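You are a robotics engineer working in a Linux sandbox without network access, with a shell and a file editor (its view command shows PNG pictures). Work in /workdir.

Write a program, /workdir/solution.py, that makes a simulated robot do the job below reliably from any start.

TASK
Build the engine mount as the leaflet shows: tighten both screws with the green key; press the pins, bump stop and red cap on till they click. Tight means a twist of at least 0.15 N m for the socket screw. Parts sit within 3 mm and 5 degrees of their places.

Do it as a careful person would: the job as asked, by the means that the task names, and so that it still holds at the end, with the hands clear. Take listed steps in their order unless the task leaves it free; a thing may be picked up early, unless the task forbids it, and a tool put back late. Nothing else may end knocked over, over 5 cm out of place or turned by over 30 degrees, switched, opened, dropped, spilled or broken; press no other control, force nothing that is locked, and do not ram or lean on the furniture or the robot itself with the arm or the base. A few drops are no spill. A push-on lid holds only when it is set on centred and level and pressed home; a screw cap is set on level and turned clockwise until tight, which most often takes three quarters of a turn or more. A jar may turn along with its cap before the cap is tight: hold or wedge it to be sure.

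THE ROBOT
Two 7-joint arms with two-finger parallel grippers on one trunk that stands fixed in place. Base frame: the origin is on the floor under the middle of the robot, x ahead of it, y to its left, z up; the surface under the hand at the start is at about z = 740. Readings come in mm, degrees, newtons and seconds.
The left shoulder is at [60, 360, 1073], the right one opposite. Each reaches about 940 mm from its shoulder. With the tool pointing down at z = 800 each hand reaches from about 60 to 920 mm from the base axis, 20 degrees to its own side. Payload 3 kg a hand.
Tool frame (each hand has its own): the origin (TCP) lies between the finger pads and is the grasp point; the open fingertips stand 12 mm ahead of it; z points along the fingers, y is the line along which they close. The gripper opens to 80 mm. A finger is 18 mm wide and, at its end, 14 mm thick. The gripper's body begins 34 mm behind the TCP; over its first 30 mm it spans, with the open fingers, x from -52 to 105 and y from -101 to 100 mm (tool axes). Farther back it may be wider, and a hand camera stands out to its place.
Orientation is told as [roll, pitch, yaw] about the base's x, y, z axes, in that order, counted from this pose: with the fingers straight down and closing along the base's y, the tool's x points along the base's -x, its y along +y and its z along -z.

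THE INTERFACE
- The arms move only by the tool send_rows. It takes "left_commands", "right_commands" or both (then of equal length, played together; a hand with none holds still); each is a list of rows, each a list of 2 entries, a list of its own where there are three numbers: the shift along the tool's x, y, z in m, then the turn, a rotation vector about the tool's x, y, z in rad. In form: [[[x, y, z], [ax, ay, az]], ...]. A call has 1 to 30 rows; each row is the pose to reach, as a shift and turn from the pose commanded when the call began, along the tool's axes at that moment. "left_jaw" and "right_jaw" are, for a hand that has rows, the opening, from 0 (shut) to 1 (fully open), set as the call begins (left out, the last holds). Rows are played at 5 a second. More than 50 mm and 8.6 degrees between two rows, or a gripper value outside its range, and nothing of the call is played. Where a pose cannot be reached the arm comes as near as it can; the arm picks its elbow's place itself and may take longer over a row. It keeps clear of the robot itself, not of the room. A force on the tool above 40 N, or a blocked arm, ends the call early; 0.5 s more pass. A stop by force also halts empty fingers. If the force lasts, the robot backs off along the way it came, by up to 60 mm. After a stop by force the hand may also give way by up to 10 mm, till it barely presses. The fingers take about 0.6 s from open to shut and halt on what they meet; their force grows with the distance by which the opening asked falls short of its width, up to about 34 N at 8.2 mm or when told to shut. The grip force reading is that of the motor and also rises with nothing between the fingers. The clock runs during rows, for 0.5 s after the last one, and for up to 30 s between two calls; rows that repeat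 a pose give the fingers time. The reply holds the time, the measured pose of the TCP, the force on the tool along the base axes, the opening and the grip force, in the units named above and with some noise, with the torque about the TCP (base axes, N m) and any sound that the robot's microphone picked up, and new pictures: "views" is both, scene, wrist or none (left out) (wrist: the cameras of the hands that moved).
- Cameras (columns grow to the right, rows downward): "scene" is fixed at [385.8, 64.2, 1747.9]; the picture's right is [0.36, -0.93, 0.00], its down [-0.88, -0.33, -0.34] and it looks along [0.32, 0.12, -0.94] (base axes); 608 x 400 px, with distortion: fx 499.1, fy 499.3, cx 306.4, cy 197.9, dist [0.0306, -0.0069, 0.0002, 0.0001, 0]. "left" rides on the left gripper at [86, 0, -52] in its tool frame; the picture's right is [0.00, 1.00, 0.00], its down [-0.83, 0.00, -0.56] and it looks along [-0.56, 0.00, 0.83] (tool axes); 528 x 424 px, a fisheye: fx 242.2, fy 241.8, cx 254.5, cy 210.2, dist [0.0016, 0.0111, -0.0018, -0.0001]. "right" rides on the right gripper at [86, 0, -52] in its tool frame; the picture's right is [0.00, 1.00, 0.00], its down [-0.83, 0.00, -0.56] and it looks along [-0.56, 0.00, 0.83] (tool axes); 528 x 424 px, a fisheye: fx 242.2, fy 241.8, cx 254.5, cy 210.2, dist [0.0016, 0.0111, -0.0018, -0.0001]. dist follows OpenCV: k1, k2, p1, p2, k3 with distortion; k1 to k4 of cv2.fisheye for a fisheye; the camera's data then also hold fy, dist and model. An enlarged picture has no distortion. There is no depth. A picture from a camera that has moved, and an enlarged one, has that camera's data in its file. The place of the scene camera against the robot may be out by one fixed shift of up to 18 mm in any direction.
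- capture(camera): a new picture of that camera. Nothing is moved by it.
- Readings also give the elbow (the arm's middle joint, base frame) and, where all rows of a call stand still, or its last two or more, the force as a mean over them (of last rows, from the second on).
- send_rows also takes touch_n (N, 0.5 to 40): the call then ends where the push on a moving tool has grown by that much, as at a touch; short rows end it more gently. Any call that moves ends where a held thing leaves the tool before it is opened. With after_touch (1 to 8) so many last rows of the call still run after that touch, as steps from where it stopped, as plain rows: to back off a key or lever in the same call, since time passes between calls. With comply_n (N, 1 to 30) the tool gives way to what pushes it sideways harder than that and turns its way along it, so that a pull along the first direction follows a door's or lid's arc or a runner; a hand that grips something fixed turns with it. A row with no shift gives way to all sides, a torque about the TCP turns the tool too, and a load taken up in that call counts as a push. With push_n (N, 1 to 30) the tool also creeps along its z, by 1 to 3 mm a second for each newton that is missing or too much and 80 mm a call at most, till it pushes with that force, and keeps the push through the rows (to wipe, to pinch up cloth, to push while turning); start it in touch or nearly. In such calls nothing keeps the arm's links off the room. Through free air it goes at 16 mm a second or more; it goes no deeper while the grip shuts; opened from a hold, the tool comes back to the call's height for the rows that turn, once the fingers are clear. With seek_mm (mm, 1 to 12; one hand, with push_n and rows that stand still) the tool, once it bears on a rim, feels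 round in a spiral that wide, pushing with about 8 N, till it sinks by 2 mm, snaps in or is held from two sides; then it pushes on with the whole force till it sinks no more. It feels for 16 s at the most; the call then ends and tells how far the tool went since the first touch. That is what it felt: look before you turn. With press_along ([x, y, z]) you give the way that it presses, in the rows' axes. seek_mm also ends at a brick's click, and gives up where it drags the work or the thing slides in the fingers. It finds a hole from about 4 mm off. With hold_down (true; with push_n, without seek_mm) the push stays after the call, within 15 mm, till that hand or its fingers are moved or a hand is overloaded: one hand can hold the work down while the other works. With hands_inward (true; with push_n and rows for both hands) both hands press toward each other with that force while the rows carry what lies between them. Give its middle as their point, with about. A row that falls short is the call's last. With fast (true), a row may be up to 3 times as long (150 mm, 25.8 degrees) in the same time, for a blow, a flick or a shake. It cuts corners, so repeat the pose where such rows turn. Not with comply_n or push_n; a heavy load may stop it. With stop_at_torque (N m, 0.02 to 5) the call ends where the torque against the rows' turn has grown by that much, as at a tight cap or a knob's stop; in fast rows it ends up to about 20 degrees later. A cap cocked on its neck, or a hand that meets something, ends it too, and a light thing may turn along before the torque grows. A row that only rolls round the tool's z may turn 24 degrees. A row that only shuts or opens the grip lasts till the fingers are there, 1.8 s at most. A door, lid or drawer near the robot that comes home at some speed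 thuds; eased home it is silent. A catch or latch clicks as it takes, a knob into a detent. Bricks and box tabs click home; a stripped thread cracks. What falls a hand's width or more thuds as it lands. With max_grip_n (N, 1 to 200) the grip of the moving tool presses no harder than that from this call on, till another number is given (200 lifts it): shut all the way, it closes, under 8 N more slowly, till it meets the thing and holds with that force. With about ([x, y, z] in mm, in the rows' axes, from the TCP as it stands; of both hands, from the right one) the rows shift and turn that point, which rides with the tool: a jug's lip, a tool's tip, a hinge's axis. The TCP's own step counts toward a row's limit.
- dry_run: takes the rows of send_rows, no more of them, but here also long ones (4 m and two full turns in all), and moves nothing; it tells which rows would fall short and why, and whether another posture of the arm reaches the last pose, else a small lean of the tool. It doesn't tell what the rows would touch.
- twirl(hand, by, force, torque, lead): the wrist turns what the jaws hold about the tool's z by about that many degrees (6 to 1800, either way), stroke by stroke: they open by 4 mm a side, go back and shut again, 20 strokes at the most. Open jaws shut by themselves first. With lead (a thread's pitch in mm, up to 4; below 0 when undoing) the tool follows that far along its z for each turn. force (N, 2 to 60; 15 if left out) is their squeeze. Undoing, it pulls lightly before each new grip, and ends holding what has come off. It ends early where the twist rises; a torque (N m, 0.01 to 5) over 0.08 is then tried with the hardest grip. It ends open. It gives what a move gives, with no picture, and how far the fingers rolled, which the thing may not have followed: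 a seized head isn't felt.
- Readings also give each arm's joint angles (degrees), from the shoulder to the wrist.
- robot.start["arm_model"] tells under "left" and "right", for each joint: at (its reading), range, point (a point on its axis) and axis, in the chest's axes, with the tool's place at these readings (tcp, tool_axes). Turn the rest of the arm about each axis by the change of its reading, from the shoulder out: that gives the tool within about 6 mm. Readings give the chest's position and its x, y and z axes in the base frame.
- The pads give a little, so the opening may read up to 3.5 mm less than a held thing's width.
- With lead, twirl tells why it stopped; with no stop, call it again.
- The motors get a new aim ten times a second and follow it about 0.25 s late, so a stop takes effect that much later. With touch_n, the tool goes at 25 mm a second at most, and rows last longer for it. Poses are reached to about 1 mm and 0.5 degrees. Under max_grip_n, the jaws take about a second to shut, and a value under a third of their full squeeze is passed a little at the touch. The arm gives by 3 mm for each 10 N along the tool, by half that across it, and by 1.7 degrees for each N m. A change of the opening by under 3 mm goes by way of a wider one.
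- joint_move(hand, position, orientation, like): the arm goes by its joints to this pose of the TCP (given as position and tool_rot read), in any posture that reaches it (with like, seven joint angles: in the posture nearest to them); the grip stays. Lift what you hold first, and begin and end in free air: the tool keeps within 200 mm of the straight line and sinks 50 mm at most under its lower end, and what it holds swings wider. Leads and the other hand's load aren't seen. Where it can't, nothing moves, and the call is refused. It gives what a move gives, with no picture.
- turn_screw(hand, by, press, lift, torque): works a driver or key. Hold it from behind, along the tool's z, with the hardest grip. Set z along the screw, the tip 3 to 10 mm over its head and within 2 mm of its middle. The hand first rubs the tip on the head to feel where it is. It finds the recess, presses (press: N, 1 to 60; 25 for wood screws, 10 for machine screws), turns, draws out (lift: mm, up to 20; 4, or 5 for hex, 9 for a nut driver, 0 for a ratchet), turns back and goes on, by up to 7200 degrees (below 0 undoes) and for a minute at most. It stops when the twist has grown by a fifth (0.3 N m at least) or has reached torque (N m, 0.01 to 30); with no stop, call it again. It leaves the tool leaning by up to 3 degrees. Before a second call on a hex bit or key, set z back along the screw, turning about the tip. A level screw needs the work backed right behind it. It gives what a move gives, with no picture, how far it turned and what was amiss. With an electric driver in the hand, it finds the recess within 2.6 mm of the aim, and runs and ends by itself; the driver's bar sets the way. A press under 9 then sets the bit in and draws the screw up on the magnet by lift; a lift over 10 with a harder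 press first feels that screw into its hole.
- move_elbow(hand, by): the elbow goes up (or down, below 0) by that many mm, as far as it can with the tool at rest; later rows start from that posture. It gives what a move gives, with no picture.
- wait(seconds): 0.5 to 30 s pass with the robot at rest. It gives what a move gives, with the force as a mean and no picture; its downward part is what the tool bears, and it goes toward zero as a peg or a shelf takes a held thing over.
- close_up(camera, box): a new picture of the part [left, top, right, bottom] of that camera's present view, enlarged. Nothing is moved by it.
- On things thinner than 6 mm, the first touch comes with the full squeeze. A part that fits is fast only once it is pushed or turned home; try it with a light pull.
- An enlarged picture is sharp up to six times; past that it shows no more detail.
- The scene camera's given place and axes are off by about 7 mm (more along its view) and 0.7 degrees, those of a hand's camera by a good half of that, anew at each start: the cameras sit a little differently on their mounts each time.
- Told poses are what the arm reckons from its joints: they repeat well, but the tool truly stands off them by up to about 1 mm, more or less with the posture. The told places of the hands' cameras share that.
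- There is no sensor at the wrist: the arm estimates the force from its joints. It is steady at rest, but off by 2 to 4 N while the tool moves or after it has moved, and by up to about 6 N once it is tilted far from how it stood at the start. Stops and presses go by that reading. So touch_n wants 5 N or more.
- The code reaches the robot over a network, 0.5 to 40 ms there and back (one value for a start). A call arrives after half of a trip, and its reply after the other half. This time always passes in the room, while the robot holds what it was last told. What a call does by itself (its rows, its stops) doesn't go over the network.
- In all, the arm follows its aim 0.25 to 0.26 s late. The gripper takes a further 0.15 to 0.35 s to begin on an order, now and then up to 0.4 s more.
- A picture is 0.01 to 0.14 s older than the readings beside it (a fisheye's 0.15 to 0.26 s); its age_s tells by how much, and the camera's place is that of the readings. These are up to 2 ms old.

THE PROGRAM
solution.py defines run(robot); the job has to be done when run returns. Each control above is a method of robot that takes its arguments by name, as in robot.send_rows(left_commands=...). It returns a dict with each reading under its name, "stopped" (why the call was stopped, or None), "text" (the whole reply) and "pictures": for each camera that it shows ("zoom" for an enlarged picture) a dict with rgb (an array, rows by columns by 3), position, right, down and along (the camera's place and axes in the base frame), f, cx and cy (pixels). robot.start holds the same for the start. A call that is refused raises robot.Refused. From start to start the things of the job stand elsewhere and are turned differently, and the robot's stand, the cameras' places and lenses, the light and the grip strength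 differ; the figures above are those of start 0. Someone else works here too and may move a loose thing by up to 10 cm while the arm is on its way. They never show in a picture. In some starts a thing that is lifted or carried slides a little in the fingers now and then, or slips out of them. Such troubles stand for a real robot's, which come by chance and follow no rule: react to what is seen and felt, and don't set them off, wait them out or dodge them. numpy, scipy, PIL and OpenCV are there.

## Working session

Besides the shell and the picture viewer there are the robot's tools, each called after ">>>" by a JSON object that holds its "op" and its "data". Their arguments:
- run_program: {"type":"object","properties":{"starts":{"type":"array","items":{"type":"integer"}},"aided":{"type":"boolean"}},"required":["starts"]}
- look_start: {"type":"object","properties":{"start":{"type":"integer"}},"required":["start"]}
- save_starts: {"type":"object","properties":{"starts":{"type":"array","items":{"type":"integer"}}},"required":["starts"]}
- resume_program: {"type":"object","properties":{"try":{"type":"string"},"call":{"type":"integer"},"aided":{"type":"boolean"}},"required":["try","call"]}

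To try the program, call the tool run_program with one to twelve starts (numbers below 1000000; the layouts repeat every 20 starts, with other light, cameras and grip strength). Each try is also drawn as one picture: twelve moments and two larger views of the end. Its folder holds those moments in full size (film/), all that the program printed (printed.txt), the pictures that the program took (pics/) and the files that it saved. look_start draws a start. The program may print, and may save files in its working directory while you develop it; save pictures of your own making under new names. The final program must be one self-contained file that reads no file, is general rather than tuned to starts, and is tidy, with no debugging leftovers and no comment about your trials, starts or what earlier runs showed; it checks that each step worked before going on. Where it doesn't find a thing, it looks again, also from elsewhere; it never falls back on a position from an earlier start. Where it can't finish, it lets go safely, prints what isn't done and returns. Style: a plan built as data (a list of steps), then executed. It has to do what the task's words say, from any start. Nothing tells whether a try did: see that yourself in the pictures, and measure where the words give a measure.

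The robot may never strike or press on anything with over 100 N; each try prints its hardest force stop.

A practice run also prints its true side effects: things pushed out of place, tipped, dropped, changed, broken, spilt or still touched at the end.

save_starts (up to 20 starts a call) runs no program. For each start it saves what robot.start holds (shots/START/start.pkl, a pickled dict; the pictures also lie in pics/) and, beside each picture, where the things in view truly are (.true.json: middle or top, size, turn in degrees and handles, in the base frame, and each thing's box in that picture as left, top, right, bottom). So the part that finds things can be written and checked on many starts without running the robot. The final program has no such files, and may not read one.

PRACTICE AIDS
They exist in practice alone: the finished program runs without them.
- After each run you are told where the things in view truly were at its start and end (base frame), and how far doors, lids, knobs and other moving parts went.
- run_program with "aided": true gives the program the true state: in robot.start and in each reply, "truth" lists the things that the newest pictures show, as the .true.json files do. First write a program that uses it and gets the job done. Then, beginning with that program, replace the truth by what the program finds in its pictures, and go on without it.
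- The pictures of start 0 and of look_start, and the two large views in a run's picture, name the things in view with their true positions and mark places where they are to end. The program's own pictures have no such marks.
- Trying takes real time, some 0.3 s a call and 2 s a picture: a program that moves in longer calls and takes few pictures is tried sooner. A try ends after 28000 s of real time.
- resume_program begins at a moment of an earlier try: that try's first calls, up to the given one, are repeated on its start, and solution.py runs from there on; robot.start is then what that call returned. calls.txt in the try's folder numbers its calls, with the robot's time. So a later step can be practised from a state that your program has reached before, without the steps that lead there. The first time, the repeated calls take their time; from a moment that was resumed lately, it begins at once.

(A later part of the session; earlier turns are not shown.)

```bash
cd /workdir && cat src/45_plan.py src/50_survey.py src/55_fallen.py
```

```text
# ---------------------------------------------------------------- choosing how to hold things

HEADINGS = np.arange(-90.0, 480.0, 10.0)


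def hand_points(opening):
    """Points on the hand's underside, in the tool's frame."""
    half = opening / 2
    finger = [(x, half + y, z) for x in (-8.8, -4.4, 0, 4.4, 8.8) for z, back in ((12, 14), (3, 14.5), (-6, 15))
              for y in np.linspace(0, back, 4)]
    finger += [(x, half + y, z) for x in (-10, -5, 0, 5, 10) for y, z in ((18, -11), (22, -17), (26, -22))]
    palm = [(x, y, z) for x, z in ((0, -34), (9, -34), (19, -34), (25, -42), (31, -50), (32, -65), (32, -85))
            for y in np.arange(2, 104, 5)]
    box = [(x, y, z) for x, z in ((-28, -41), (-36, -41), (-44, -41), (-53, -41), (-53, -55), (-53, -70), (-53, -85))
           for y in (2, 8, 14, 21)]
    camera = [(x, y, z) for x, z in ((42, -62), (54, -60), (66, -57), (76, -52), (87, -46), (97, -56), (106, -68))
              for y in (3, 9, 16)]
    wrist = [(55 * np.cos(angle), 55 * np.sin(angle), z) for angle in np.linspace(0.1, 3.0, 12) for z in (-100, -130)]
    one_side = np.array(finger + palm + [(-x, y, z) for x, y, z in palm if x] + box + camera + wrist)
    return np.vstack([one_side, one_side * [1, -1, 1]])


def travel_height(kind, grip, lean):
    """The TCP's height at which a held thing passes over all others."""
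    return TABLE + 110 + max(grip.point(lean)[2] + kind.peg, 30)


@dataclass
class Bench:
    """What stands on the table: known things, the heights of anything else, and where the bare table shows."""
    things: list
    clutter: np.ndarray = None
    bare: np.ndarray = None

    def clearance(self, points, without=()):
        """How far these points keep from everything; a gap above something counts threefold."""
        room = 3 * (points[..., 2] - TABLE - self.clutter[cell_of(points)])
        for thing in self.things:
            if thing not in without:
                near = ((np.linalg.norm(points[..., :2] - thing.pose.position[:2], axis=-1) < thing.kind.radius + 15)
                        & (points[..., 2] < thing.pose.position[2] + thing.kind.height + 5))
                room[near] = np.minimum(room[near], thing.clearance(points[near]))
        return room

    def map_clutter(self, pictures):
        self.clutter, self.bare = clutter_map(pictures, self.things)

    def hiding(self, point, without=()):
        """The boxes of the things near a point, which may hide it."""
        return [block for thing in self.things for block in thing.blocks(-0.5)
                if thing not in without and np.linalg.norm((thing.pose.position - point)[:2]) < thing.kind.radius + 110]

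    def free_spots(self, thing, near):
        """Places on the bare table with room for a thing, well apart; those nearest to a point come first."""
        room = CELL * ndimage.distance_transform_edt(self.bare)[::8, ::8]
        cells = CELLS[::8, ::8]
        for other in self.things:
            if other is not thing:
                room = np.minimum(room, other.clearance(cells) - 12)
        cells = cells[(room > thing.kind.size + 15) & (cells[..., 0] > 590) & (cells[..., 0] < 860)]
        while len(cells):
            spot = cells[np.linalg.norm((cells - near)[:, :2], axis=1).argmin()]
            cells = cells[np.linalg.norm(cells - spot, axis=1) > 45]
            for turn in range(0, max(thing.kind.period, 1), 60):
                yield Pose(spot, spin(thing.pose.yaw + turn))


@dataclass
class Stance:
    """A way to hold a thing at a place, and its worth: from 0 (barely possible) to 1 (with room to spare)."""
    side: str
    lean: float
    grip: Grip
    heading: float
    worth: float


def rate(bench, side, thing, tcps, headings, lean, opening, without=(), sweep=0, reserve=1.0):
    """The worth of each heading for a hand that holds a thing from these TCPs and then turns clockwise by sweep.

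    reserve scales the least comfort and room that will do.
    """
    rise = np.linspace(0, TABLE + 110 + thing.kind.peg - thing.pose.position[2], 3).clip(0)[:, None, None] * UP
    turns = np.linspace(0, sweep, 1 + sweep // 15)
    comfort = np.min([ease(side, tcps + rise, headings - turn, lean) for turn in turns], axis=(0, 1))
    within = (comfort > 0.2 * reserve) & (tcps[:, 1] * np.sign(SHOULDER[side][1]) > -260)
    room = np.zeros(len(headings))
    if within.any():
        points = np.concatenate([hand_points(opening - 6 * (turn < sweep))
                                 @ tool_axes(headings[within] - turn, lean).transpose(0, 2, 1)
                                 for turn in turns], axis=1) + tcps[within, None]
        room[within] = bench.clearance(points, without).min(1)
    merits = np.minimum([(comfort - 0.2 * reserve) / 1.6, (room - 1.5 * reserve) / 4.5], 1)
    worth = 0.65 * merits.min(0) + 0.26 * merits.mean(0) + 0.02 * comfort + 0.002 * np.minimum(room, 15)
    return np.where(merits.min(0) > 0, worth, 0)


def stances(bench, thing, play, without=(), period=360, sweep=0):
    """For each hand, lean and grip, the best heading to hold a thing where it is, with so much play a finger."""
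    best = {}
    for side, grip, lean in ((side, grip, lean) for side in SHOULDER for grip in thing.kind.grips for lean in grip.leans):
        headings = thing.pose.yaw + grip.turn + period * np.arange(-4, 5) if thing.kind.period else HEADINGS
        worths = rate(bench, side, thing, grip.tcp(thing.pose, headings, lean), headings, lean, grip.width + 2 * play,
                      without, sweep)
        if worths.max() > 0:
            best[side, lean, grip] = Stance(side, lean, grip, headings[worths.argmax()], worths.max())
    return best


def ways_to_take(bench, thing, without=()):
    return stances(bench, thing, 4, [thing, *without])


def ways_to_set(bench, side, goal, held, width, heading, sweep=0, reserve=1.0):
    """The headings, round about this one, that set a thing so held upright as the goal stands, and their worths."""
    lean, headings = upright_lean(held), heading + np.arange(-360, 361, 10)
    if goal.kind.period:
        turn = goal.pose.yaw - bearing(tool_axes(heading, lean) @ held.axes[:, 0])
        period = 360 if goal.kind is KEY else goal.kind.period
        headings = heading + wrap(turn, period) + period * np.arange(-2, 3)
    tcps = goal.pose.position - tool_axes(headings, lean) @ held.position
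    return headings, rate(bench, side, goal, tcps, headings, lean, width + 5, (), sweep, reserve)


@dataclass
class Transfer:
    """A thing's way to a goal with one hand and grip; the fingers let it go so far short of the goal."""
    worth: float = -1
    thing: Thing = None
    goal: Pose = None
    pick: Stance = None
    place: Stance = None
    short: float = 0


def best_transfer(thing, goal, picks, places):
    pairs = [(picks[key], places[key]) for key in picks if key in places]
    transfers = [Transfer(min(pick.worth, place.worth) + 0.2 * (pick.worth + place.worth) - 0.006 * abs(pick.lean - 20)
                          - pick.grip.drawback, thing, goal, pick, place) for pick, place in pairs]
    return max(transfers, key=lambda transfer: transfer.worth, default=Transfer())


def best_stopover(bench, thing, picks, spots, onward=None):
    """The best transfer of a thing to one of these spots; onward are the stances to which it has to go from there."""
    best = Transfer()
    for spot in itertools.islice(spots, 30 if picks else 0):
        there = ways_to_take(bench, Thing(thing.kind, spot), [thing])
        transfer = best_transfer(thing, spot, picks, there)
        enough = min(0.8, max(pick.worth for pick in picks.values()) - 0.1)
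        if onward is not None:
            transfer.worth = min(transfer.worth, best_transfer(thing, spot, there, onward).worth)
            enough = min(enough, max(place.worth for place in onward.values()) - 0.1)
        best = max(best, transfer, key=lambda transfer: transfer.worth)
        if best.worth > enough:
            break
    return best


def stroke_range(side, tcp, lean):
    """The headings between which a hand turns freely at this place, at most 135 degrees apart."""
    headings = np.arange(-90.0, 480.0, 3.0)
    comfort = np.minimum(ease(side, tcp, headings, lean), ease(side, tcp + 18 * UP, headings, lean))
    for count in range(46, 23, -1):
        least = np.lib.stride_tricks.sliding_window_view(comfort, count).min(1)
        if least.max() > 0.8:
            break
    return headings[least.argmax()], headings[least.argmax() + count - 1], least.max()


# ---------------------------------------------------------------- finding things on the table

CELL = 1.5
CELLS = np.stack(np.meshgrid(np.arange(530, 1010, CELL), np.arange(-690, 690, CELL), [TABLE], indexing="ij"), -1)[:, :, 0]


def cell_of(points):
    """Row and column of the table's cell under each point."""
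    index = np.round((points[..., :2] - CELLS[0, 0, :2]) / CELL).astype(int)
    return tuple(np.moveaxis(np.clip(index, 0, np.array(CELLS.shape[:2]) - 1), -1, 0))


def colour_map(pictures, colour, height):
    """For each cell, the share of the pictures that show this colour at this height above it."""
    points = CELLS + height * UP
    seen = [picture.sees(points) for picture in pictures]
    shown = sum(picture.shows(colour, points) * mask for picture, mask in zip(pictures, seen))
    return np.float32(shown / np.maximum(sum(seen), 1))


def candidates(kind, pictures, least, base=0.0):
    """Poses at which the pictures have the colours of this kind, with other colours round it; the best first."""
    reach = int((kind.radius + 10) / CELL)
    offsets = CELL * np.stack(np.mgrid[-reach:reach + 1, -reach:reach + 1], -1)
    layers = {}
    for body in kind.bodies:
        if body.colour:
            layers.setdefault((body.colour, base + body.top), []).append(body)
    maps = {layer: colour_map(pictures, *layer) for layer in layers}
    best, best_yaw = np.zeros(CELLS.shape[:2]), np.zeros(CELLS.shape[:2])
    for yaw in range(0, max(kind.period, 1), 5):
        local = offsets @ spin(yaw)[:2, :2]
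        gap = np.min([body.distance(local) for body in kind.bodies], axis=0)
        score = 0
        for layer, bodies in layers.items():
            inside = np.any([(body.distance(local) < -0.5) & (np.linalg.norm(local - body.centre, axis=-1) >= body.hole)
                             for body in bodies], axis=0)
            around = (gap > 2) & (np.min([body.distance(local) for body in bodies], axis=0) < 8)
            score += cv2.filter2D(maps[layer], -1, inside / inside.sum() - around / around.sum()) / len(layers)
        best_yaw[score > best] = yaw
        best = np.maximum(best, score)
    while best.max() > least:
        cell = np.unravel_index(best.argmax(), best.shape)
        yield Pose(CELLS[cell] + base * UP, spin(wrap(best_yaw[cell], kind.period or 360))), best[cell]
        best[np.linalg.norm(CELLS - CELLS[cell], axis=-1) < max(kind.radius, 15)] = 0


def fit_standing(kind, pictures, pose, reach=3.0):
    """The pose of an upright thing near this one, at the same height, and the share of its edges that show."""
    pictures = sorted(pictures, key=lambda picture: (not picture.sees(pose.position[None])[0],
                                                     np.linalg.norm(picture.position - pose.position)))
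    turns = np.arange(-7.5, 7.6, 1.5) if kind.period else (0,)
    step = max(0.6, pixel_size(pictures[0], pose.position))
    pose = search(kind.shape, pictures[:1], [pose.spun(turn) for turn in turns], grid([reach, reach, 0], step), 1.3 * step)
    return refine(kind.shape, pictures[:None if kind.period else 2], pose, [3, 3, 0, 0, 0, 3 if kind.period else 0], 2 * step)


def fit_leaning(kind, picture, pose):
    """The pose of a thing that stands in a hole here and may lean in it, and the share of its edges that show."""
    leans = [pose.changed(np.array([0, 0, 0, *lean])) for lean in grid([18, 18, 0], 2) if np.linalg.norm(lean) < 19]
    pose = search(kind.shape, [picture], leans, grid([2, 2, 0], 1, pose.axes), 1.5)
    pose = search(kind.shape, [picture], [pose.spun(turn) for turn in range(-12, 13, 2)], grid([2, 2, 1], 0.5, pose.axes), 0.8)
    return refine(kind.shape, [picture], pose, [2, 2, 0.5, 2, 2, 3], 1.5)


def fit_hanging_key(picture, pose, heading):
    """The key's pose between the fingers, where it sinks and swings, and the share of its tip's edges that show."""
    pose = search(handle_shape, [picture], [pose.at(HANDLE * UP)], grid([0.5, 0, 4], 0.25, spin(heading)) - 2 * UP, 0.5)
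    pose, _ = refine(handle_shape, [picture], pose, [0, 0, 2, 0, 0, 0])
    swings = [pose.changed(np.array([0, 0, 0, roll, swing, 0]))
              for swing in np.arange(-20, 20, 0.4) for roll in (-1.2, -0.6, 0, 0.6, 1.2)]
    pose = search(tip_shape, [picture], swings, np.zeros((1, 3)), 0.3)
    pose, share = refine(tip_shape, [picture], pose, [0, 0, 0, 1, 1, 0], 0.6)
    return pose.at(-HANDLE * UP), share


def socket_turn(picture, top):
    """The bearing of a corner of the hexagon socket at this place, from the directions of the edges in it."""
    offsets = grid([3.6, 3.6, 0], 0.08).reshape(91, 91, 3)
    by_y, by_x = np.gradient(cv2.GaussianBlur(picture.sample(picture.project(top + offsets)).mean(-1), (0, 0), 1.3))
    slopes = (by_x + 1j * by_y)[np.linalg.norm(offsets, axis=-1) < 3.3]
    return np.angle(-(np.abs(slopes) ** 2 * np.exp(6j * np.angle(slopes))).sum(), deg=True) / 6


def clutter_map(pictures, things):
    """Heights of what stands on the table besides these things, and where the bare table shows.

    Its height is not known: it counts as 50 mm high, or as a board that leans back if it runs out of view.
    """
    blocks = [block for thing in things for block in thing.blocks(4)]
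    seen = [picture.sees(CELLS, blocks) for picture in pictures]
    bare = np.any([mask & (picture.shows("table", CELLS) > 0.5) for picture, mask in zip(pictures, seen)], axis=0)
    taken = ndimage.binary_opening(np.any(seen, axis=0) & ~bare, iterations=2)
    taken &= np.logical_or.accumulate(ndimage.binary_opening(bare, iterations=5), axis=0)
    board = np.logical_and.accumulate(~ndimage.binary_opening(bare, iterations=3)[::-1], axis=0)[::-1]
    board &= np.logical_or.accumulate(board & taken, axis=0)
    heights = np.where(board, 1.7 * CELL * np.cumsum(board, axis=0), 50 * taken)
    return ndimage.maximum_filter(heights, 5), bare


def fit_camera(pictures, fixture):
    """The correction of a camera's mount with which the fixture's bolts agree in all its pictures."""
    marks = []
    for picture in pictures:
        if picture.sees(fixture.outward(BOLTS)).all():
            poses = [fixture.spun(turn) for turn in np.arange(-9, 9.1, 1.5)]
            pose = search(fixture_shape, [picture], poses, grid([21, 21, 4.5], 1.5) * [1, 1, 2], 1.5)
            for bolt in BOLTS:
                head = search(round_shape(2.2, 1), [picture], [pose.at(bolt)], grid([4, 4, 0], 0.5), 0.7)
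                head, share = refine(round_shape(2.2, 1), [picture], head, [2, 2, 0, 0, 0, 0], 0.8)
                if share > 0.7:
                    marks.append((dict(picture.data, rgb=[]), bolt, picture.project(head.position)))
    if len(marks) < 14:
        raise Trouble("the fixture's bolts don't show")

    def misses(guess):
        pose = fixture.changed(np.array([*guess[6:8], 0, 0, 0, guess[8]]))
        gaps = [Picture(data, guess[:6]).project(pose.outward(bolt)) - pixel for data, bolt, pixel in marks]
        return np.concatenate([*gaps, 0.5 * guess[3:6]])

    best = least_squares(misses, np.zeros(9), loss="cauchy", f_scale=0.7)
    note("camera", len(marks), best.x, np.median(np.abs(best.fun)))
    return best.x[:6]


# ---------------------------------------------------------------- things that have fallen

def edge_maps(pictures, things):
    """For each picture, the steepness of its edges over each cell, and which cells it sees past the movable things."""
    blocks = [block for thing in things if thing.kind.grips for block in thing.blocks(4)]
    seen = np.array([picture.sees(CELLS + 12 * UP, blocks) for picture in pictures])
    return seen * [picture.sample(picture.project(CELLS + 12 * UP), picture.steepness) for picture in pictures], seen


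def new_spots(kind, before, after, holes, fitted):
    """The places, likeliest for this kind first, with edges that are new but for emptied holes and fitted parts."""
    growth = after[0] - 1.3 * ndimage.maximum_filter(before[0], (1, 3, 3)) - 0.04
    novelty = np.clip(growth, 0, 0.15).sum(0) / np.maximum(after[1].sum(0), 1.5)
    for gap in [np.linalg.norm((CELLS - hole)[..., :2], axis=-1) for hole in holes] + [part.clearance(CELLS) for part in fitted]:
        novelty[gap < 8] = 0
    novelty = ndimage.gaussian_filter(novelty, (3 + kind.size / 5) / CELL)
    while novelty.max() > 0.01:
        spot = CELLS[np.unravel_index(novelty.argmax(), novelty.shape)]
        yield spot + 10 * UP
        novelty[np.linalg.norm(CELLS - spot, axis=-1) < 18 + kind.size] = 0


def resting(kind, point, yaw, tilt):
    """The pose of a thing that rests on the table with its waist over a point, tilted toward a bearing."""
    pose = Pose(point, spin(yaw) @ turned([0, tilt, 0])).at(-kind.waist * UP)
    return Pose(pose.position + (TABLE - Thing(kind, pose).lowest()) * UP, pose.axes)


def guess_fallen(kind, outlines, point, others):
    """Rough poses, about its waist, of a thing near this point, for each way to rest and each sector of bearings."""
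    shape, step = placed(kind.shape, Pose(-kind.waist * UP)), 1.2 + kind.size / 50

    def best(views, poses, shifts):
        places = poses[0].position + shifts
        room = np.min([other.clearance(places * [1, 1, other.kind is not kind]) for other in others], axis=0)
        return search(shape, views, poses, shifts[room >= min(room.max(), 0)], step)

    for tilt in kind.rests:
        span = 360 if tilt % 180 else max(kind.period, 1)
        for sector, lift in itertools.product(range(0, span, 30), (2, 16, 44)):
            poses = [resting(kind, point, yaw, tilt).at(kind.waist * UP) for yaw in range(sector, min(sector + 30, span), 5)]
            floor = poses[0].position[2]
            pose = best(outlines[:1], poses, grid([12 + kind.size] * 2 + [0], step) + lift * UP)
            ray = outlines[0].picture.position - pose.position
            rises = np.arange(max(floor - pose.position[2] - 1, -16), 20, step)[:, None, None] * ray / ray[2]
            yield best(outlines, [pose], (grid([step, step, 0], step) + rises).reshape(-1, 3))


def settled(thing, others):
    """A thing that shows almost on the table, or on the top of another, set right on it."""
    gaps = [other.pose.position[2] + body.top - thing.lowest() for other in others for body in other.kind.bodies
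            if body.distance(other.pose.inward(thing.pose.position)) < 5]
    gap = next((gap for gap in [TABLE - thing.lowest(), *gaps] if -1.5 < gap < 3.5), 0)
    return Thing(thing.kind, Pose(thing.pose.position + gap * UP, thing.pose.axes))


def fit_fallen(kind, pictures, point, others):
    """A thing that has come to rest somehow near this point, clear of others, and how well it shows (0 to 1).

    The first picture is from overhead.
    """
    shape, step = placed(kind.shape, Pose(-kind.waist * UP)), 1.2 + kind.size / 50
    outlines, fits = [Outlines(picture, point) for picture in pictures], [(0, 0, None)]

    def score(pose, tolerance):
        return np.mean([outline.scores(shape, pose, np.zeros((1, 3)), tolerance) for outline in outlines])

    for pose in sorted(guess_fallen(kind, outlines, point, others), key=lambda pose: -score(pose, step))[:10]:
        for lean, spacing, tolerance in ((24, 8, step), (8, 4, step / 2), (3, 1.5, 0.5)):
            leans = [pose.changed(np.array([0, 0, 0, *turn])) for turn in grid([lean, lean, 0], spacing)]
            pose = search(shape, outlines, leans, grid([2 * tolerance, 2 * tolerance, 3 * tolerance], tolerance), tolerance)
        pose, _ = refine(shape, pictures, pose, [2, 2, 2, 4, 4, 4 * (kind.period > 0)], step / 2)
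        share = 0.7 * score(pose, 0.5) + 0.3 * np.mean([agreement(shape, picture, pose) for picture in pictures])
        length = sum(len(shape(pose.inward(picture.position))) for picture in pictures)
        thing = Thing(kind, pose.at(-kind.waist * UP))
        if thing.lowest() > TABLE - 3.5:
            fits.append(((share - 0.3) * np.sqrt(length), share, settled(thing, others)))
    _, share, thing = max(fits, key=lambda fit: fit[0])
    return thing, share


def as_it_lies(thing):
    """A fallen thing as an upright one of a kind of its own, with its origin under its waist and its top toward x."""
    kind, pose, usual = thing.kind, thing.pose, min(thing.kind.grips, key=lambda grip: grip.width)
    top, waist = pose.axes[:, 2], pose.outward(kind.waist * UP)
    yaw = bearing(pose.spun(usual.turn).axes[:, 1]) - 90 if kind.period else bearing(top)
    yaw += 180 * (kind is KEY and abs(wrap(yaw - bearing(top))) > 90)
    pitch = np.degrees(np.arctan2(top @ spin(yaw)[:, 0], top[2]))
    pitch = 90 * round(pitch / 90) if abs(wrap(pitch, 90)) < 6 else pitch
    depth = min(waist[2] - thing.lowest(), 8)
    frame, period = Pose(waist - depth * UP, spin(yaw)), 360 if kind.period or pitch % 180 else 0
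    ways = {(grip.width, (grip.turn - usual.turn + turn) % 360) for grip in kind.grips if grip.place == (0, 0)
            for turn in (0, 180)[:1 + (period > 0)]}
    grips = [Grip(width, tip, turn, 0.03 * tip, leans=range(-35, 55, 5)) for width, turn in sorted(ways) for tip in (1.5, 3)]
    corners = frame.inward([*thing.frame(0), *pose.outward(4 * CUBE - kind.peg * UP)])
    low, high = corners.min(0), corners.max(0)
    body = Body(high[2], (high - low)[:2] / 2, centre=(high + low)[:2] / 2, low=low[2])
    squared = Pose(depth * UP, turned([0, pitch, 0])).at(-kind.waist * UP).spun(-usual.turn)
    return Thing(Kind(kind.name, placed(kind.shape, frame.relative(pose)), [body], period, tuple(grips), inner=squared), frame)


def rough_grips(fallen):
    """Grips from any side, good enough to move a fallen thing."""
    outline, step = fallen.kind.shape(np.array([1.0, 0, 5000]))[:, :3], 22 if fallen.kind.radius > 40 else 5
    for turn, aside in itertools.product(range(0, fallen.kind.period, 15), (0, -step, step)):
        along, across, _ = (outline @ spin(turn)).T
        across = across[np.abs(along - aside) < 10.5]
        if len(across) > 10 and np.ptp(across) < 70:
            width, place = np.ptp(across), spin(turn)[:2, :2] @ [aside, (across.min() + across.max()) / 2]
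            drawback = 0.3 + 0.004 * abs(wrap(turn, 90)) + 0.05 * (aside != 0)
            yield Grip(width, 1.5, turn, drawback, tuple(place), (-15, 0, 15, 30), max(width - 5, 5))


def regarded(held, kind, other):
    """The pose of a held thing of a fallen kind, as one of another kind."""
    held = held.carrying(kind.inner)
    return held.carrying(other.inner.inverse()) if other.inner else held


def best_turnover(bench, fallen, picks, goal):
    """The best transfer by which a fallen thing, taken in one of these stances, comes to stand or lie like the goal."""
    best, askew = Transfer(0), 0.15 if len(goal.kind.rests) > 1 or goal.kind.inner else 0.45
    for pick in sorted(picks, key=lambda pick: pick.grip.drawback - pick.worth):
        tool = Pose(pick.grip.tcp(fallen.pose, pick.heading, pick.lean), tool_axes(pick.heading, pick.lean))
        held = regarded(tool.relative(Pose(fallen.pose.position, spin(pick.heading - pick.grip.turn))), fallen.kind, goal.kind)
        lean = upright_lean(held)
        for short in range(0, 19 if goal.kind.inner else 7, 2) if abs(held.axes[1, 2]) < askew and -50 < lean < 60 else ():
            merit = 1 - pick.grip.drawback - 0.03 * short - 0.001 * abs(lean - 10)
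            if pick.worth * merit > best.worth:
                raised = Thing(goal.kind, goal.pose.at(short * UP))
                headings, worths = ways_to_set(bench, pick.side, raised, held, pick.grip.width, 180)
                place = replace(pick, lean=lean, heading=headings[worths.argmax()], worth=worths.max())
                transfer = Transfer(min(pick.worth, place.worth) * merit, fallen, goal, pick, place, short)
                best = max(best, transfer, key=lambda transfer: transfer.worth)
    return best
```

```bash
cd /workdir && sed -n 1,400p src/60_job.py
```

```text
# ---------------------------------------------------------------- the job

@dataclass(eq=False)
class Seat:
    """Where a part goes, in the fixture's frame.

    marks show the way, as (shape, place from the seat). The part goes in by depth, finish brings it home, and the
    fingers let it go so far short of its seat. inner shows the seat itself where the mark is only its mouth.
    """
    name: str
    kind: Kind
    place: np.ndarray
    marks: list
    depth: float
    finish: object
    short: float = 0
    inner: object = None


class Job:
    def __init__(self, robot):
        self.robot, self.hands = robot, {side: Hand(robot, side) for side in SHOULDER}
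        self.bench, self.fitted, self.holes = Bench([]), {}, []
        self.fixture = self.tray = self.stand = self.key_home = self.first_edges = None

    def loose(self, *kinds):
        return [thing for thing in self.bench.things if thing.kind in kinds and thing not in self.fitted.values()]

    def wanted(self, kind):
        """How many things of a kind have to stand ready."""
        return (kind is KEY) + sum(seat.kind is kind and seat.name not in self.fitted for seat in SEATS)

    def empty_holes(self):
        return [hole for hole in self.holes
                if all(np.linalg.norm((thing.pose.position - hole)[:2]) > 10 for thing in self.loose(KEY, *PARTS))]

    def key_holder(self):
        return next((hand for hand in self.hands.values() if hand.load and hand.load.kind is KEY), None)

    def standing_key(self):
        if not self.loose(KEY):
            raise Trouble("the key is not in sight")
        return self.loose(KEY)[0]

    # ------------------------------------------------------------ moving about

    def park(self, hand):
        home = np.array([430, np.sign(SHOULDER[hand.side][1]) * 460, 1040, 180, 0])
        if np.linalg.norm(hand.aim - home[:3]) > 3:
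            try:
                self.sweep(hand, home, TABLE + 160)
            except Trouble:
                hand.move(at_height(hand.tcp, home[2]))
                hand.untangle(home[:3])

    def sweep(self, hand, goal, height, **options):
        """Goes up to a height if the hand is lower, and over to (x, y, z, heading, lean)."""
        if hand.aim[2] < height - 1 and hand.move(at_height(hand.aim, height), step=25):
            raise Trouble("the hand was stopped on its way up")
        if hand.follow(route(hand.side, hand.stance, goal, hand.load is not None), **options):
            raise Trouble("the hand was stopped on its way")
        if np.linalg.norm(hand.tcp - hand.aim) > 2.5:
            note("OFF AIM", goal, hand.tcp - hand.aim, rotation_vector(hand.axes @ hand.aim_axes.T), hand=hand, text=True)
        if "out of reach" not in hand.reply["text"]:
            hand.recentre()
        elif np.linalg.norm(hand.tcp - hand.aim) > 4:
            raise Trouble("the arm doesn't reach that far")

    def travel(self, hand, tcp, heading, lean, height=TABLE + 140, **options):
        """Brings a hand over a place, with the other one out of its way, and down to it."""
        for other in self.hands.values():
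            if other is not hand:
                self.park(other)
        self.sweep(hand, [*tcp[:2], max(tcp[2], height), heading, lean], height, **options)
        if tcp[2] < height and hand.move(tcp, step=20, touch_n=15):
            raise Trouble("the hand was stopped on its way down")

    def look_down_on(self, hand, point, heading, lean, reach=14, beside=(0, 0, 0)):
        """A picture of a point from as nearly overhead, or so far beside that, as the empty hand gets.

        The hand turns and leans as little as it may from this heading and lean.
        """
        share, turn, tilt = np.array(list(itertools.product((1, 0.8, 0.6, 0.3, 0, -0.5, -1), range(-90, 91, 15), (0, 10, 20, 30)))).T
        axes = tool_axes(heading + turn, tilt)
        tcps = at_height(point + beside, max(TABLE + 140, point[2] + 45)) - share[:, None] * (axes @ hand.camera_place) * [1, 1, 0]
        room = self.bench.clearance(hand_points(80) @ axes.transpose(0, 2, 1) + tcps[:, None]).min(1)
        comfort = np.minimum(ease(hand.side, tcps, heading + turn, tilt), 0.8)
        best = np.argmax(1.5 * share + 3 * comfort + np.minimum(room, 10) - (np.abs(turn) + np.abs(tilt - lean)) / 100)
        self.travel(hand, tcps[best], heading + turn[best], tilt[best], opening=80)
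        return hand.look(point + reach * CUBE)

    # ------------------------------------------------------------ looking round

    def overview(self):
        """Pictures of the whole table by each hand."""
        pictures = {}
        for side, hand in self.hands.items():
            pictures[side] = []
            for y in np.sign(SHOULDER[side][1]) * np.array([470, 280, 90]):
                self.travel(hand, np.array([700, y, 1010]), 180, 0, opening=80, rest=2)
                pictures[side].append(hand.look([[x, y + dy, TABLE] for x in (560, 950) for dy in (-190, 190)]))
            if hand.table_tint is None:
                hand.table_tint = np.median([tint(picture.rgb) for picture in pictures[side]], axis=(0, 1, 2))
        return pictures

    def corrected(self, pictures):
        return [Picture(picture.data, self.hands[side].mount, picture.blocks, self.hands[side].table_tint)
                for side in pictures for picture in pictures[side]]

    def calibrate(self, hand, fixture):
        """Finds how the camera sits on the hand, and where the fingers truly meet."""
        offset = fixture.position - SHOULDER[hand.side]
        inward, way = bearing(offset) + 180, np.sign(SHOULDER[hand.side][1])
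        pictures = []
        for turn, lean, back, aside in ((0, -15, 70, 0), (-70, 0, 90, 70), (0, 10, 150, 0), (0, 0, 70, -110),
                                        (80, 0, 70, -60), (150, 12, 70, 0)):
            reach = min(np.hypot(*offset[:2]) - back, 790 - back)
            tcp = at_height(SHOULDER[hand.side] + spin(inward + 180) @ [reach, way * aside, 0], 935)
            self.travel(hand, tcp, inward - way * turn, lean, rest=2)
            pictures.append(hand.look(Thing(FIXTURE, fixture).frame(6)))
        hand.mount = fit_camera(pictures, fixture)
        hand.grip(0)
        picture = hand.look(hand.tool.outward(14 * CUBE))
        picture.blocks = []
        pose = search(finger_shape, [picture], [hand.tool], grid([0, 4, 0], 0.2, hand.axes), 0.3)
        pose, share = refine(finger_shape, [picture], pose, [0, 2, 0, 0, 0, 0], 0.5)
        hand.finger_offset = hand.tool.inward(pose.position) * (share > 0.35)
        note("fingers", hand.finger_offset, share)
        hand.grip(80)

    def find(self, kind, pictures, count, base=0.0, bearing_one_of=None):
        """The likeliest things of a kind that stand free of the known ones, and under one of these points if any."""
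        rated = []
        free = ((pose, likeness) for pose, likeness in candidates(kind, pictures, 0.35, base)
                if all(thing.clearance(pose.position[None])[0] > 0 for thing in self.bench.things)
                and (bearing_one_of is None or Thing(kind, pose).clearance(bearing_one_of).min() <= 0))
        for pose, likeness in itertools.islice(free, 60):
            pose, share = fit_standing(kind, pictures, pose)
            rated = sorted([*rated, (np.sqrt(likeness) * share, Thing(kind, pose))], key=lambda entry: -entry[0])
            if len(rated) >= count and rated[count - 1][0] > 0.8 * np.sqrt(likeness):
                break
        note("found", kind.name, len(rated), *(f"{rating:.2f}{thing.pose.position[:2]}" for rating, thing in rated[:count + 1]))
        things = [thing for rating, thing in rated[:count] if rating > 0.25]
        self.bench.things += things
        return things

    def set_out(self):
        """Calibrates both hands on the fixture, and finds the workplace and all parts."""
        overview = self.overview()
        rough, _ = next(candidates(FIXTURE, self.corrected(overview), 0.4), (None, 0))
        if rough is None:
            raise Trouble("the fixture is not in sight")
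        for hand in reversed(self.hands.values()):
            self.calibrate(hand, rough)
        pictures = self.corrected(overview)
        self.bench.things = []
        stops = np.reshape([pose.position - UP for pose, _ in candidates(STOP, pictures, 0.35, 16)], (-1, 3))
        found = [self.find(FIXTURE, pictures, 1), len(stops) and self.find(TRAY, pictures, 1, 0, stops),
                 self.find(KEY, pictures, 1, 4)]
        if not all(found):
            raise Trouble("the fixture, the tray or the key is not in sight")
        self.fixture, self.tray, key = (things[0] for things in found)
        label = [sum(picture.shows("yellow", self.fixture.pose.outward([[[x, 0, 20]]])).sum() for picture in pictures)
                 for x in (-22, 22)]
        self.fixture.pose = self.fixture.pose.spun(180 * (label[1] > label[0]))
        self.stand = Thing(STAND, fit_standing(STAND, pictures, key.pose.at(-4 * UP))[0])
        self.key_home = Pose(self.stand.pose.outward(4 * UP), key.pose.axes)
        self.survey(pictures)
        self.first_edges = edge_maps(pictures, self.bench.things)

    def survey(self, pictures):
        """Finds the parts that are not fitted yet, and what else is on the table."""
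        self.bench.things = [self.fixture, self.tray, self.stand, *self.loose(KEY), *self.fitted.values()]
        for kind in PARTS:
            if self.wanted(kind) and not kind.peg:
                self.find(kind, pictures, self.wanted(kind))
        if self.wanted(STOP):
            self.survey_tray()
        self.bench.map_clutter(pictures)
        note("clutter", bench=self.bench)

    def survey_tray(self):
        hand = self.hands["left" if self.tray.pose.position[1] > 0 else "right"]
        pictures = []
        for ahead in (75, 5):
            self.travel(hand, at_height(self.tray.pose.position + [ahead, 0, 0], 885), 180, 0, rest=2)
            pictures.append(hand.look(self.tray.frame(0)[:8], self.tray.blocks(-0.5)))
        holes = [self.tray.pose.at(hole) for hole in TRAY_HOLES]
        for kind in filter(self.wanted, (STOP, SCREW, PIN)):
            fits = sorted(((*fit_standing(kind, pictures, hole), hole) for hole in holes), key=lambda entry: -entry[1])
            note("tray", kind.name, *(f"{share:.2f}{pose.position[:2]}" for pose, share, hole in fits[:3]))
            for pose, share, hole in fits[:self.wanted(kind)]:
                if share > 0.25:
                    self.bench.things.append(Thing(kind, pose))
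                    holes = [other for other in holes if other is not hole]
        self.holes = self.holes or [thing.pose.position.copy() for thing in self.loose(STOP, SCREW, PIN)]

    # ------------------------------------------------------------ taking things and setting them down

    def grasp(self, thing, stance):
        """Looks at a thing from close by, grips it and measures how it lies in the fingers."""
        hand, kind, grip = self.hands[stance.side], thing.kind, stance.grip

        def holding_point(pose, heading):
            return grip.tcp(pose, heading, stance.lean) - tool_axes(heading, stance.lean) @ hand.finger_offset

        above = holding_point(thing.pose, stance.heading) + 40 * UP
        self.travel(hand, above, stance.heading, stance.lean, travel_height(kind, grip, stance.lean), opening=grip.width + 8)
        self.bench.things.remove(thing)
        hiding = self.bench.hiding(thing.pose.position)
        picture = hand.look(thing.frame(7), hiding)
        if kind is KEY:
            pose, share = fit_leaning(kind, picture, thing.pose)
        elif kind.inner:
            pose = search(kind.shape, [Outlines(picture, thing.pose.position)], [thing.pose], grid([3, 3, 0], 0.25), 0.6)
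            share = agreement(kind.shape, picture, pose)
        else:
            pose, share = fit_standing(kind, [picture], thing.pose, 5)
        note("pick", kind.name, stance, pose.position, pose.position - thing.pose.position, share, pose.tilt, show=(picture, kind.shape, pose))
        if agreement(kind.shape, picture, pose) < (0.25 if kind.inner else 0.4):
            raise Trouble(f"the {kind.name} is no longer where it was")
        heading = stance.heading + wrap(pose.yaw - thing.pose.yaw)
        thing.pose = Pose(pose.position, spin(pose.yaw if kind.period else heading - grip.turn))
        tcp = holding_point(pose, heading)
        hand.move(at_height(tcp, above[2] - 10), heading)
        if hand.move(tcp, step=5, touch_n=10) and hand.tcp[2] > tcp[2] + 2.5:
            raise Trouble(f"the fingers met something beside the {kind.name}")
        hand.load, hand.hold, hand.held = thing, grip, hand.tool.relative(thing.pose)
        hand.grip(0, 5)
        note("gripped", hand=hand)
        if not hand.holds():
            hand.load = None
            hand.grip(grip.width + 8)
            raise Trouble(f"the fingers missed the {kind.name}")
        if pose.tilt > 2:
            hand.move(holding_point(thing.pose, heading), step=4)
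            hand.held = hand.tool.relative(thing.pose)
        hand.held.position[1] += hand.finger_offset[1] - hand.held.outward(grip.point(stance.lean))[1]
        if kind is not KEY:
            sighting = Sighting(hand, hiding)
            pose, share = sighting.shifted(3)
            note("reference", sighting.pivot.inward(pose.position), share, show=(sighting.picture, sighting.shape, pose), state=hand)
            if share > 0.35:
                sighting.accept(pose)

    def pick(self, thing, stance):
        """Grips a thing and draws it free."""
        hand = self.hands[stance.side]
        self.grasp(thing, stance)
        way_out = self.way_out(thing)
        if way_out.any() and hand.move(hand.aim + way_out, step=5):
            raise Trouble(f"the {thing.kind.name} didn't come free")

    def way_out(self, thing):
        """The shift that draws a thing out of its hole, or from under what overhangs it."""
        if thing.pose.position[2] > TABLE + 1:
            return (STAND_TOP if thing.kind is KEY else thing.kind.peg) * UP
        roofs, shifts = [self.stand, *self.loose(KEY), *self.fitted.values()], grid([32, 32, 0], 4)
        shifts = shifts[np.linalg.norm(shifts, axis=1).argsort()]
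        room = np.min([other.clearance(thing.rim() + shifts[:, None]) for other in roofs], axis=(0, 2))
        shift = shifts[(room > 2).argmax()]
        return shift + UP * shift.any()

    def check_load(self, hand):
        """Measures how the held thing lies in the fingers; tells whether it has slid."""
        if not hand.holds():
            raise Trouble(f"the {hand.load.kind.name} slipped out of the fingers")
        if hand.load.kind is KEY:
            return self.check_key(hand)
        if hand.load.kind.inner:
            return False
        sighting = Sighting(hand)
        (firm, firm_share), (sunk, sunk_share), (swung, swung_share) = sighting.shifted(1.2), sighting.sunk(), sighting.swung()
        pose = firm
        if swung_share > max(firm_share, sunk_share) + 0.25:
            pose = swung
        elif sunk.position[2] < firm.position[2] - 1.6 and sunk_share > firm_share - 0.03:
            pose = sunk
        change = sighting.pivot.relative(pose)
        note("in hand", "SLID" * (pose is not firm), change.position, rotation_vector(change.axes), firm_share, sunk_share, swung_share, show=(sighting.picture, sighting.shape, pose), state=hand)
        sighting.accept(pose)
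        return pose is not firm

    def check_key(self, hand):
        """Measures how the key hangs in the fingers, from beside its place if the tip doesn't stand out there."""
        before, start, fits = hand.load_pose, hand.aim, []
        for aside in hand.asides:
            if aside or fits:
                hand.move(start + aside * hand.axes[:, 1], step=6)
            picture = hand.look(Thing(KEY, hand.load_pose).frame(12))
            pose, share = fit_hanging_key(picture, hand.load_pose, hand.heading)
            note("in hand", aside, (pose.position - hand.load_pose.position) @ spin(hand.heading), pose.tilt, share, show=(picture, key_shape, pose), state=hand)
            fits.append((share, aside, hand.tool.relative(pose)))
            if share > 0.8:
                break
        share, aside, held = max(fits, key=lambda fit: fit[0])
        hand.asides.sort(key=lambda other: other != aside)
        if share > 0.45:
            hand.held = held
        return hand.load_pose.tilt > before.tilt + 4

    def stance_for_load(self, hand, goal, heading, sweep=0):
        """The heading and lean with which the held thing is set upright at its goal, near this heading if it may."""
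        kind = hand.load.kind
        headings, worths = ways_to_set(self.bench, hand.side, Thing(kind, goal), hand.held, hand.hold.width, heading, sweep, 0.1)
        if not worths.any():
            raise Trouble(f"the {kind.name} can't be set there as it lies in the fingers")
        return headings[np.where(worths > 0, worths - np.abs(headings - heading) / 60, -np.inf).argmax()], upright_lean(hand.held)

    def bring(self, hand, goal, heading, above, sweep=0):
        """Carries the held thing to so far above its goal, upright and lined up."""
        height, lean = travel_height(hand.load.kind, hand.hold, hand.lean), upright_lean(hand.held)
        for _ in range(4):
            self.travel(hand, hand.tcp_for(goal.position + (above + 15) * UP, heading, lean), heading, lean, height)
            slid = self.check_load(hand)
            before = heading
            heading, lean = self.stance_for_load(hand, goal, heading, sweep)
            if not slid and abs(heading - before) < 15:
                break
        if hand.move(hand.tcp_for(goal.position + above * UP, heading, lean), heading, lean, step=6, turn=3, touch_n=12):
            raise Trouble(f"the {hand.load.kind.name} was stopped on its way down")

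    def let_go(self, hand):
        """Opens the fingers as far as there is room, and draws them up."""
        hand.load.pose = Pose(hand.load_pose.position, spin(hand.load_pose.yaw))
        roomy = [opening for opening in hand.hold.width + np.array([8, 11, 14])
                 if self.bench.clearance(hand.tool.outward(hand_points(opening))).min() > 1.5]
        hand.grip(max(roomy, default=hand.hold.width + 5))
        note("let go", hand=hand)
        self.bench.things.append(hand.load)
        hand.load = None
        if hand.move(hand.aim + 45 * UP, step=6):
            raise Trouble("the fingers caught on their way up")

    def set_down(self, hand, goal, heading, short=0.0):
        """Sets the held thing on the table or into a hole, and lets it go so far short of that."""
        thing, raised = hand.load, goal.at(short * UP)
        depth = STAND_TOP - 4 if thing.kind is KEY else thing.kind.peg
        self.bring(hand, raised, heading, max(depth - short, 0) + 3)
        self.slide_home(hand, raised, beyond=0 if short else 6)
        self.let_go(hand)
        if short or thing.kind is not KEY:
            thing.pose.position[2] = goal.position[2]

    def carry(self, transfer):
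        note("carry", transfer.thing.kind.name, transfer.worth, transfer.goal.position, transfer.pick, transfer.place)
        self.pick(transfer.thing, transfer.pick)
        self.set_down(self.hands[transfer.pick.side], transfer.goal, transfer.place.heading)

    def move_aside(self, thing):
        """Moves a part to a free spot in front of the fixture, or the key to an empty hole; tells whether there was a way."""
        spots = self.bench.free_spots(thing, (thing.pose.position + self.fixture.pose.position) / 2 - [120, 0, 0])
        if thing.kind is KEY:
            spots = [Pose(hole - SCREW.peg * UP, thing.pose.axes) for hole in self.empty_holes()]
        transfer = best_stopover(self.bench, thing, ways_to_take(self.bench, thing), spots)
        if transfer.thing:
            self.carry(transfer)
        return transfer.thing is not None

    def clear_way(self, thing):
        """Moves aside a neighbour that keeps the hands from a thing; tells whether there was one."""
        return any(self.move_aside(other) for other in self.loose(RING, BUSH, ARM, PLATE, CAP, KEY) if other is not thing
                   and other.clearance(thing.rim()).min() < 90 and ways_to_take(self.bench, thing, [other]))

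    def make_room(self):
        """Moves aside the parts that the finished mount would hem in."""
        mount = [Thing(seat.kind, self.fixture.pose.at(seat.place)) for seat in SEATS if seat.kind in (ARM, PIN, STOP)]
        for thing in self.loose(RING, PLATE, CAP):
            if mount[0].clearance(thing.rim()).min() < 110:
                later = replace(self.bench, things=self.bench.things + mount[:None if thing.kind is CAP else 1])
                worth = max((pick.worth for pick in ways_to_take(later, thing, self.loose(ARM)).values()), default=0)
                note("room", thing.kind.name, thing.pose.position, worth, mount[0].clearance(thing.rim()).min())
                if worth < 0.5 or mount[0].clearance(thing.rim()).min() < 3:
                    self.move_aside(thing)

    # ------------------------------------------------------------ fitting parts

    def choose(self, kind, goal, places):
        """The transfer of a loose part to its seat, nearest part first; parts are moved first if there is no good one."""
        for _ in range(4):
            loose = sorted(self.loose(kind), key=lambda thing: np.linalg.norm(thing.pose.position - goal.position))
            if not loose:
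                raise Trouble(f"no {kind.name} is in sight")
            picks = {thing: ways_to_take(self.bench, thing) for thing in loose}
            direct = [best_transfer(thing, goal, picks[thing], places) for thing in loose]
            best = max(direct, key=lambda transfer: min(transfer.worth, 0.4))
            note("choose", kind.name, *(transfer.worth for transfer in direct), best.pick, best.place)
            if best.worth >= 0.4 or (kind.peg and best.thing):
                return best
            stopovers = [best_stopover(self.bench, thing, picks[thing], self.bench.free_spots(thing, goal.position - [130, 0, 0]), places)
                         for thing in loose if not kind.peg]
            stopover = max(stopovers, key=lambda transfer: transfer.worth, default=Transfer())
            if stopover.worth > best.worth + 0.25:
                self.carry(stopover)
            elif best.thing:
                return best
            elif not any(self.clear_way(thing) for thing in loose):
                break
```

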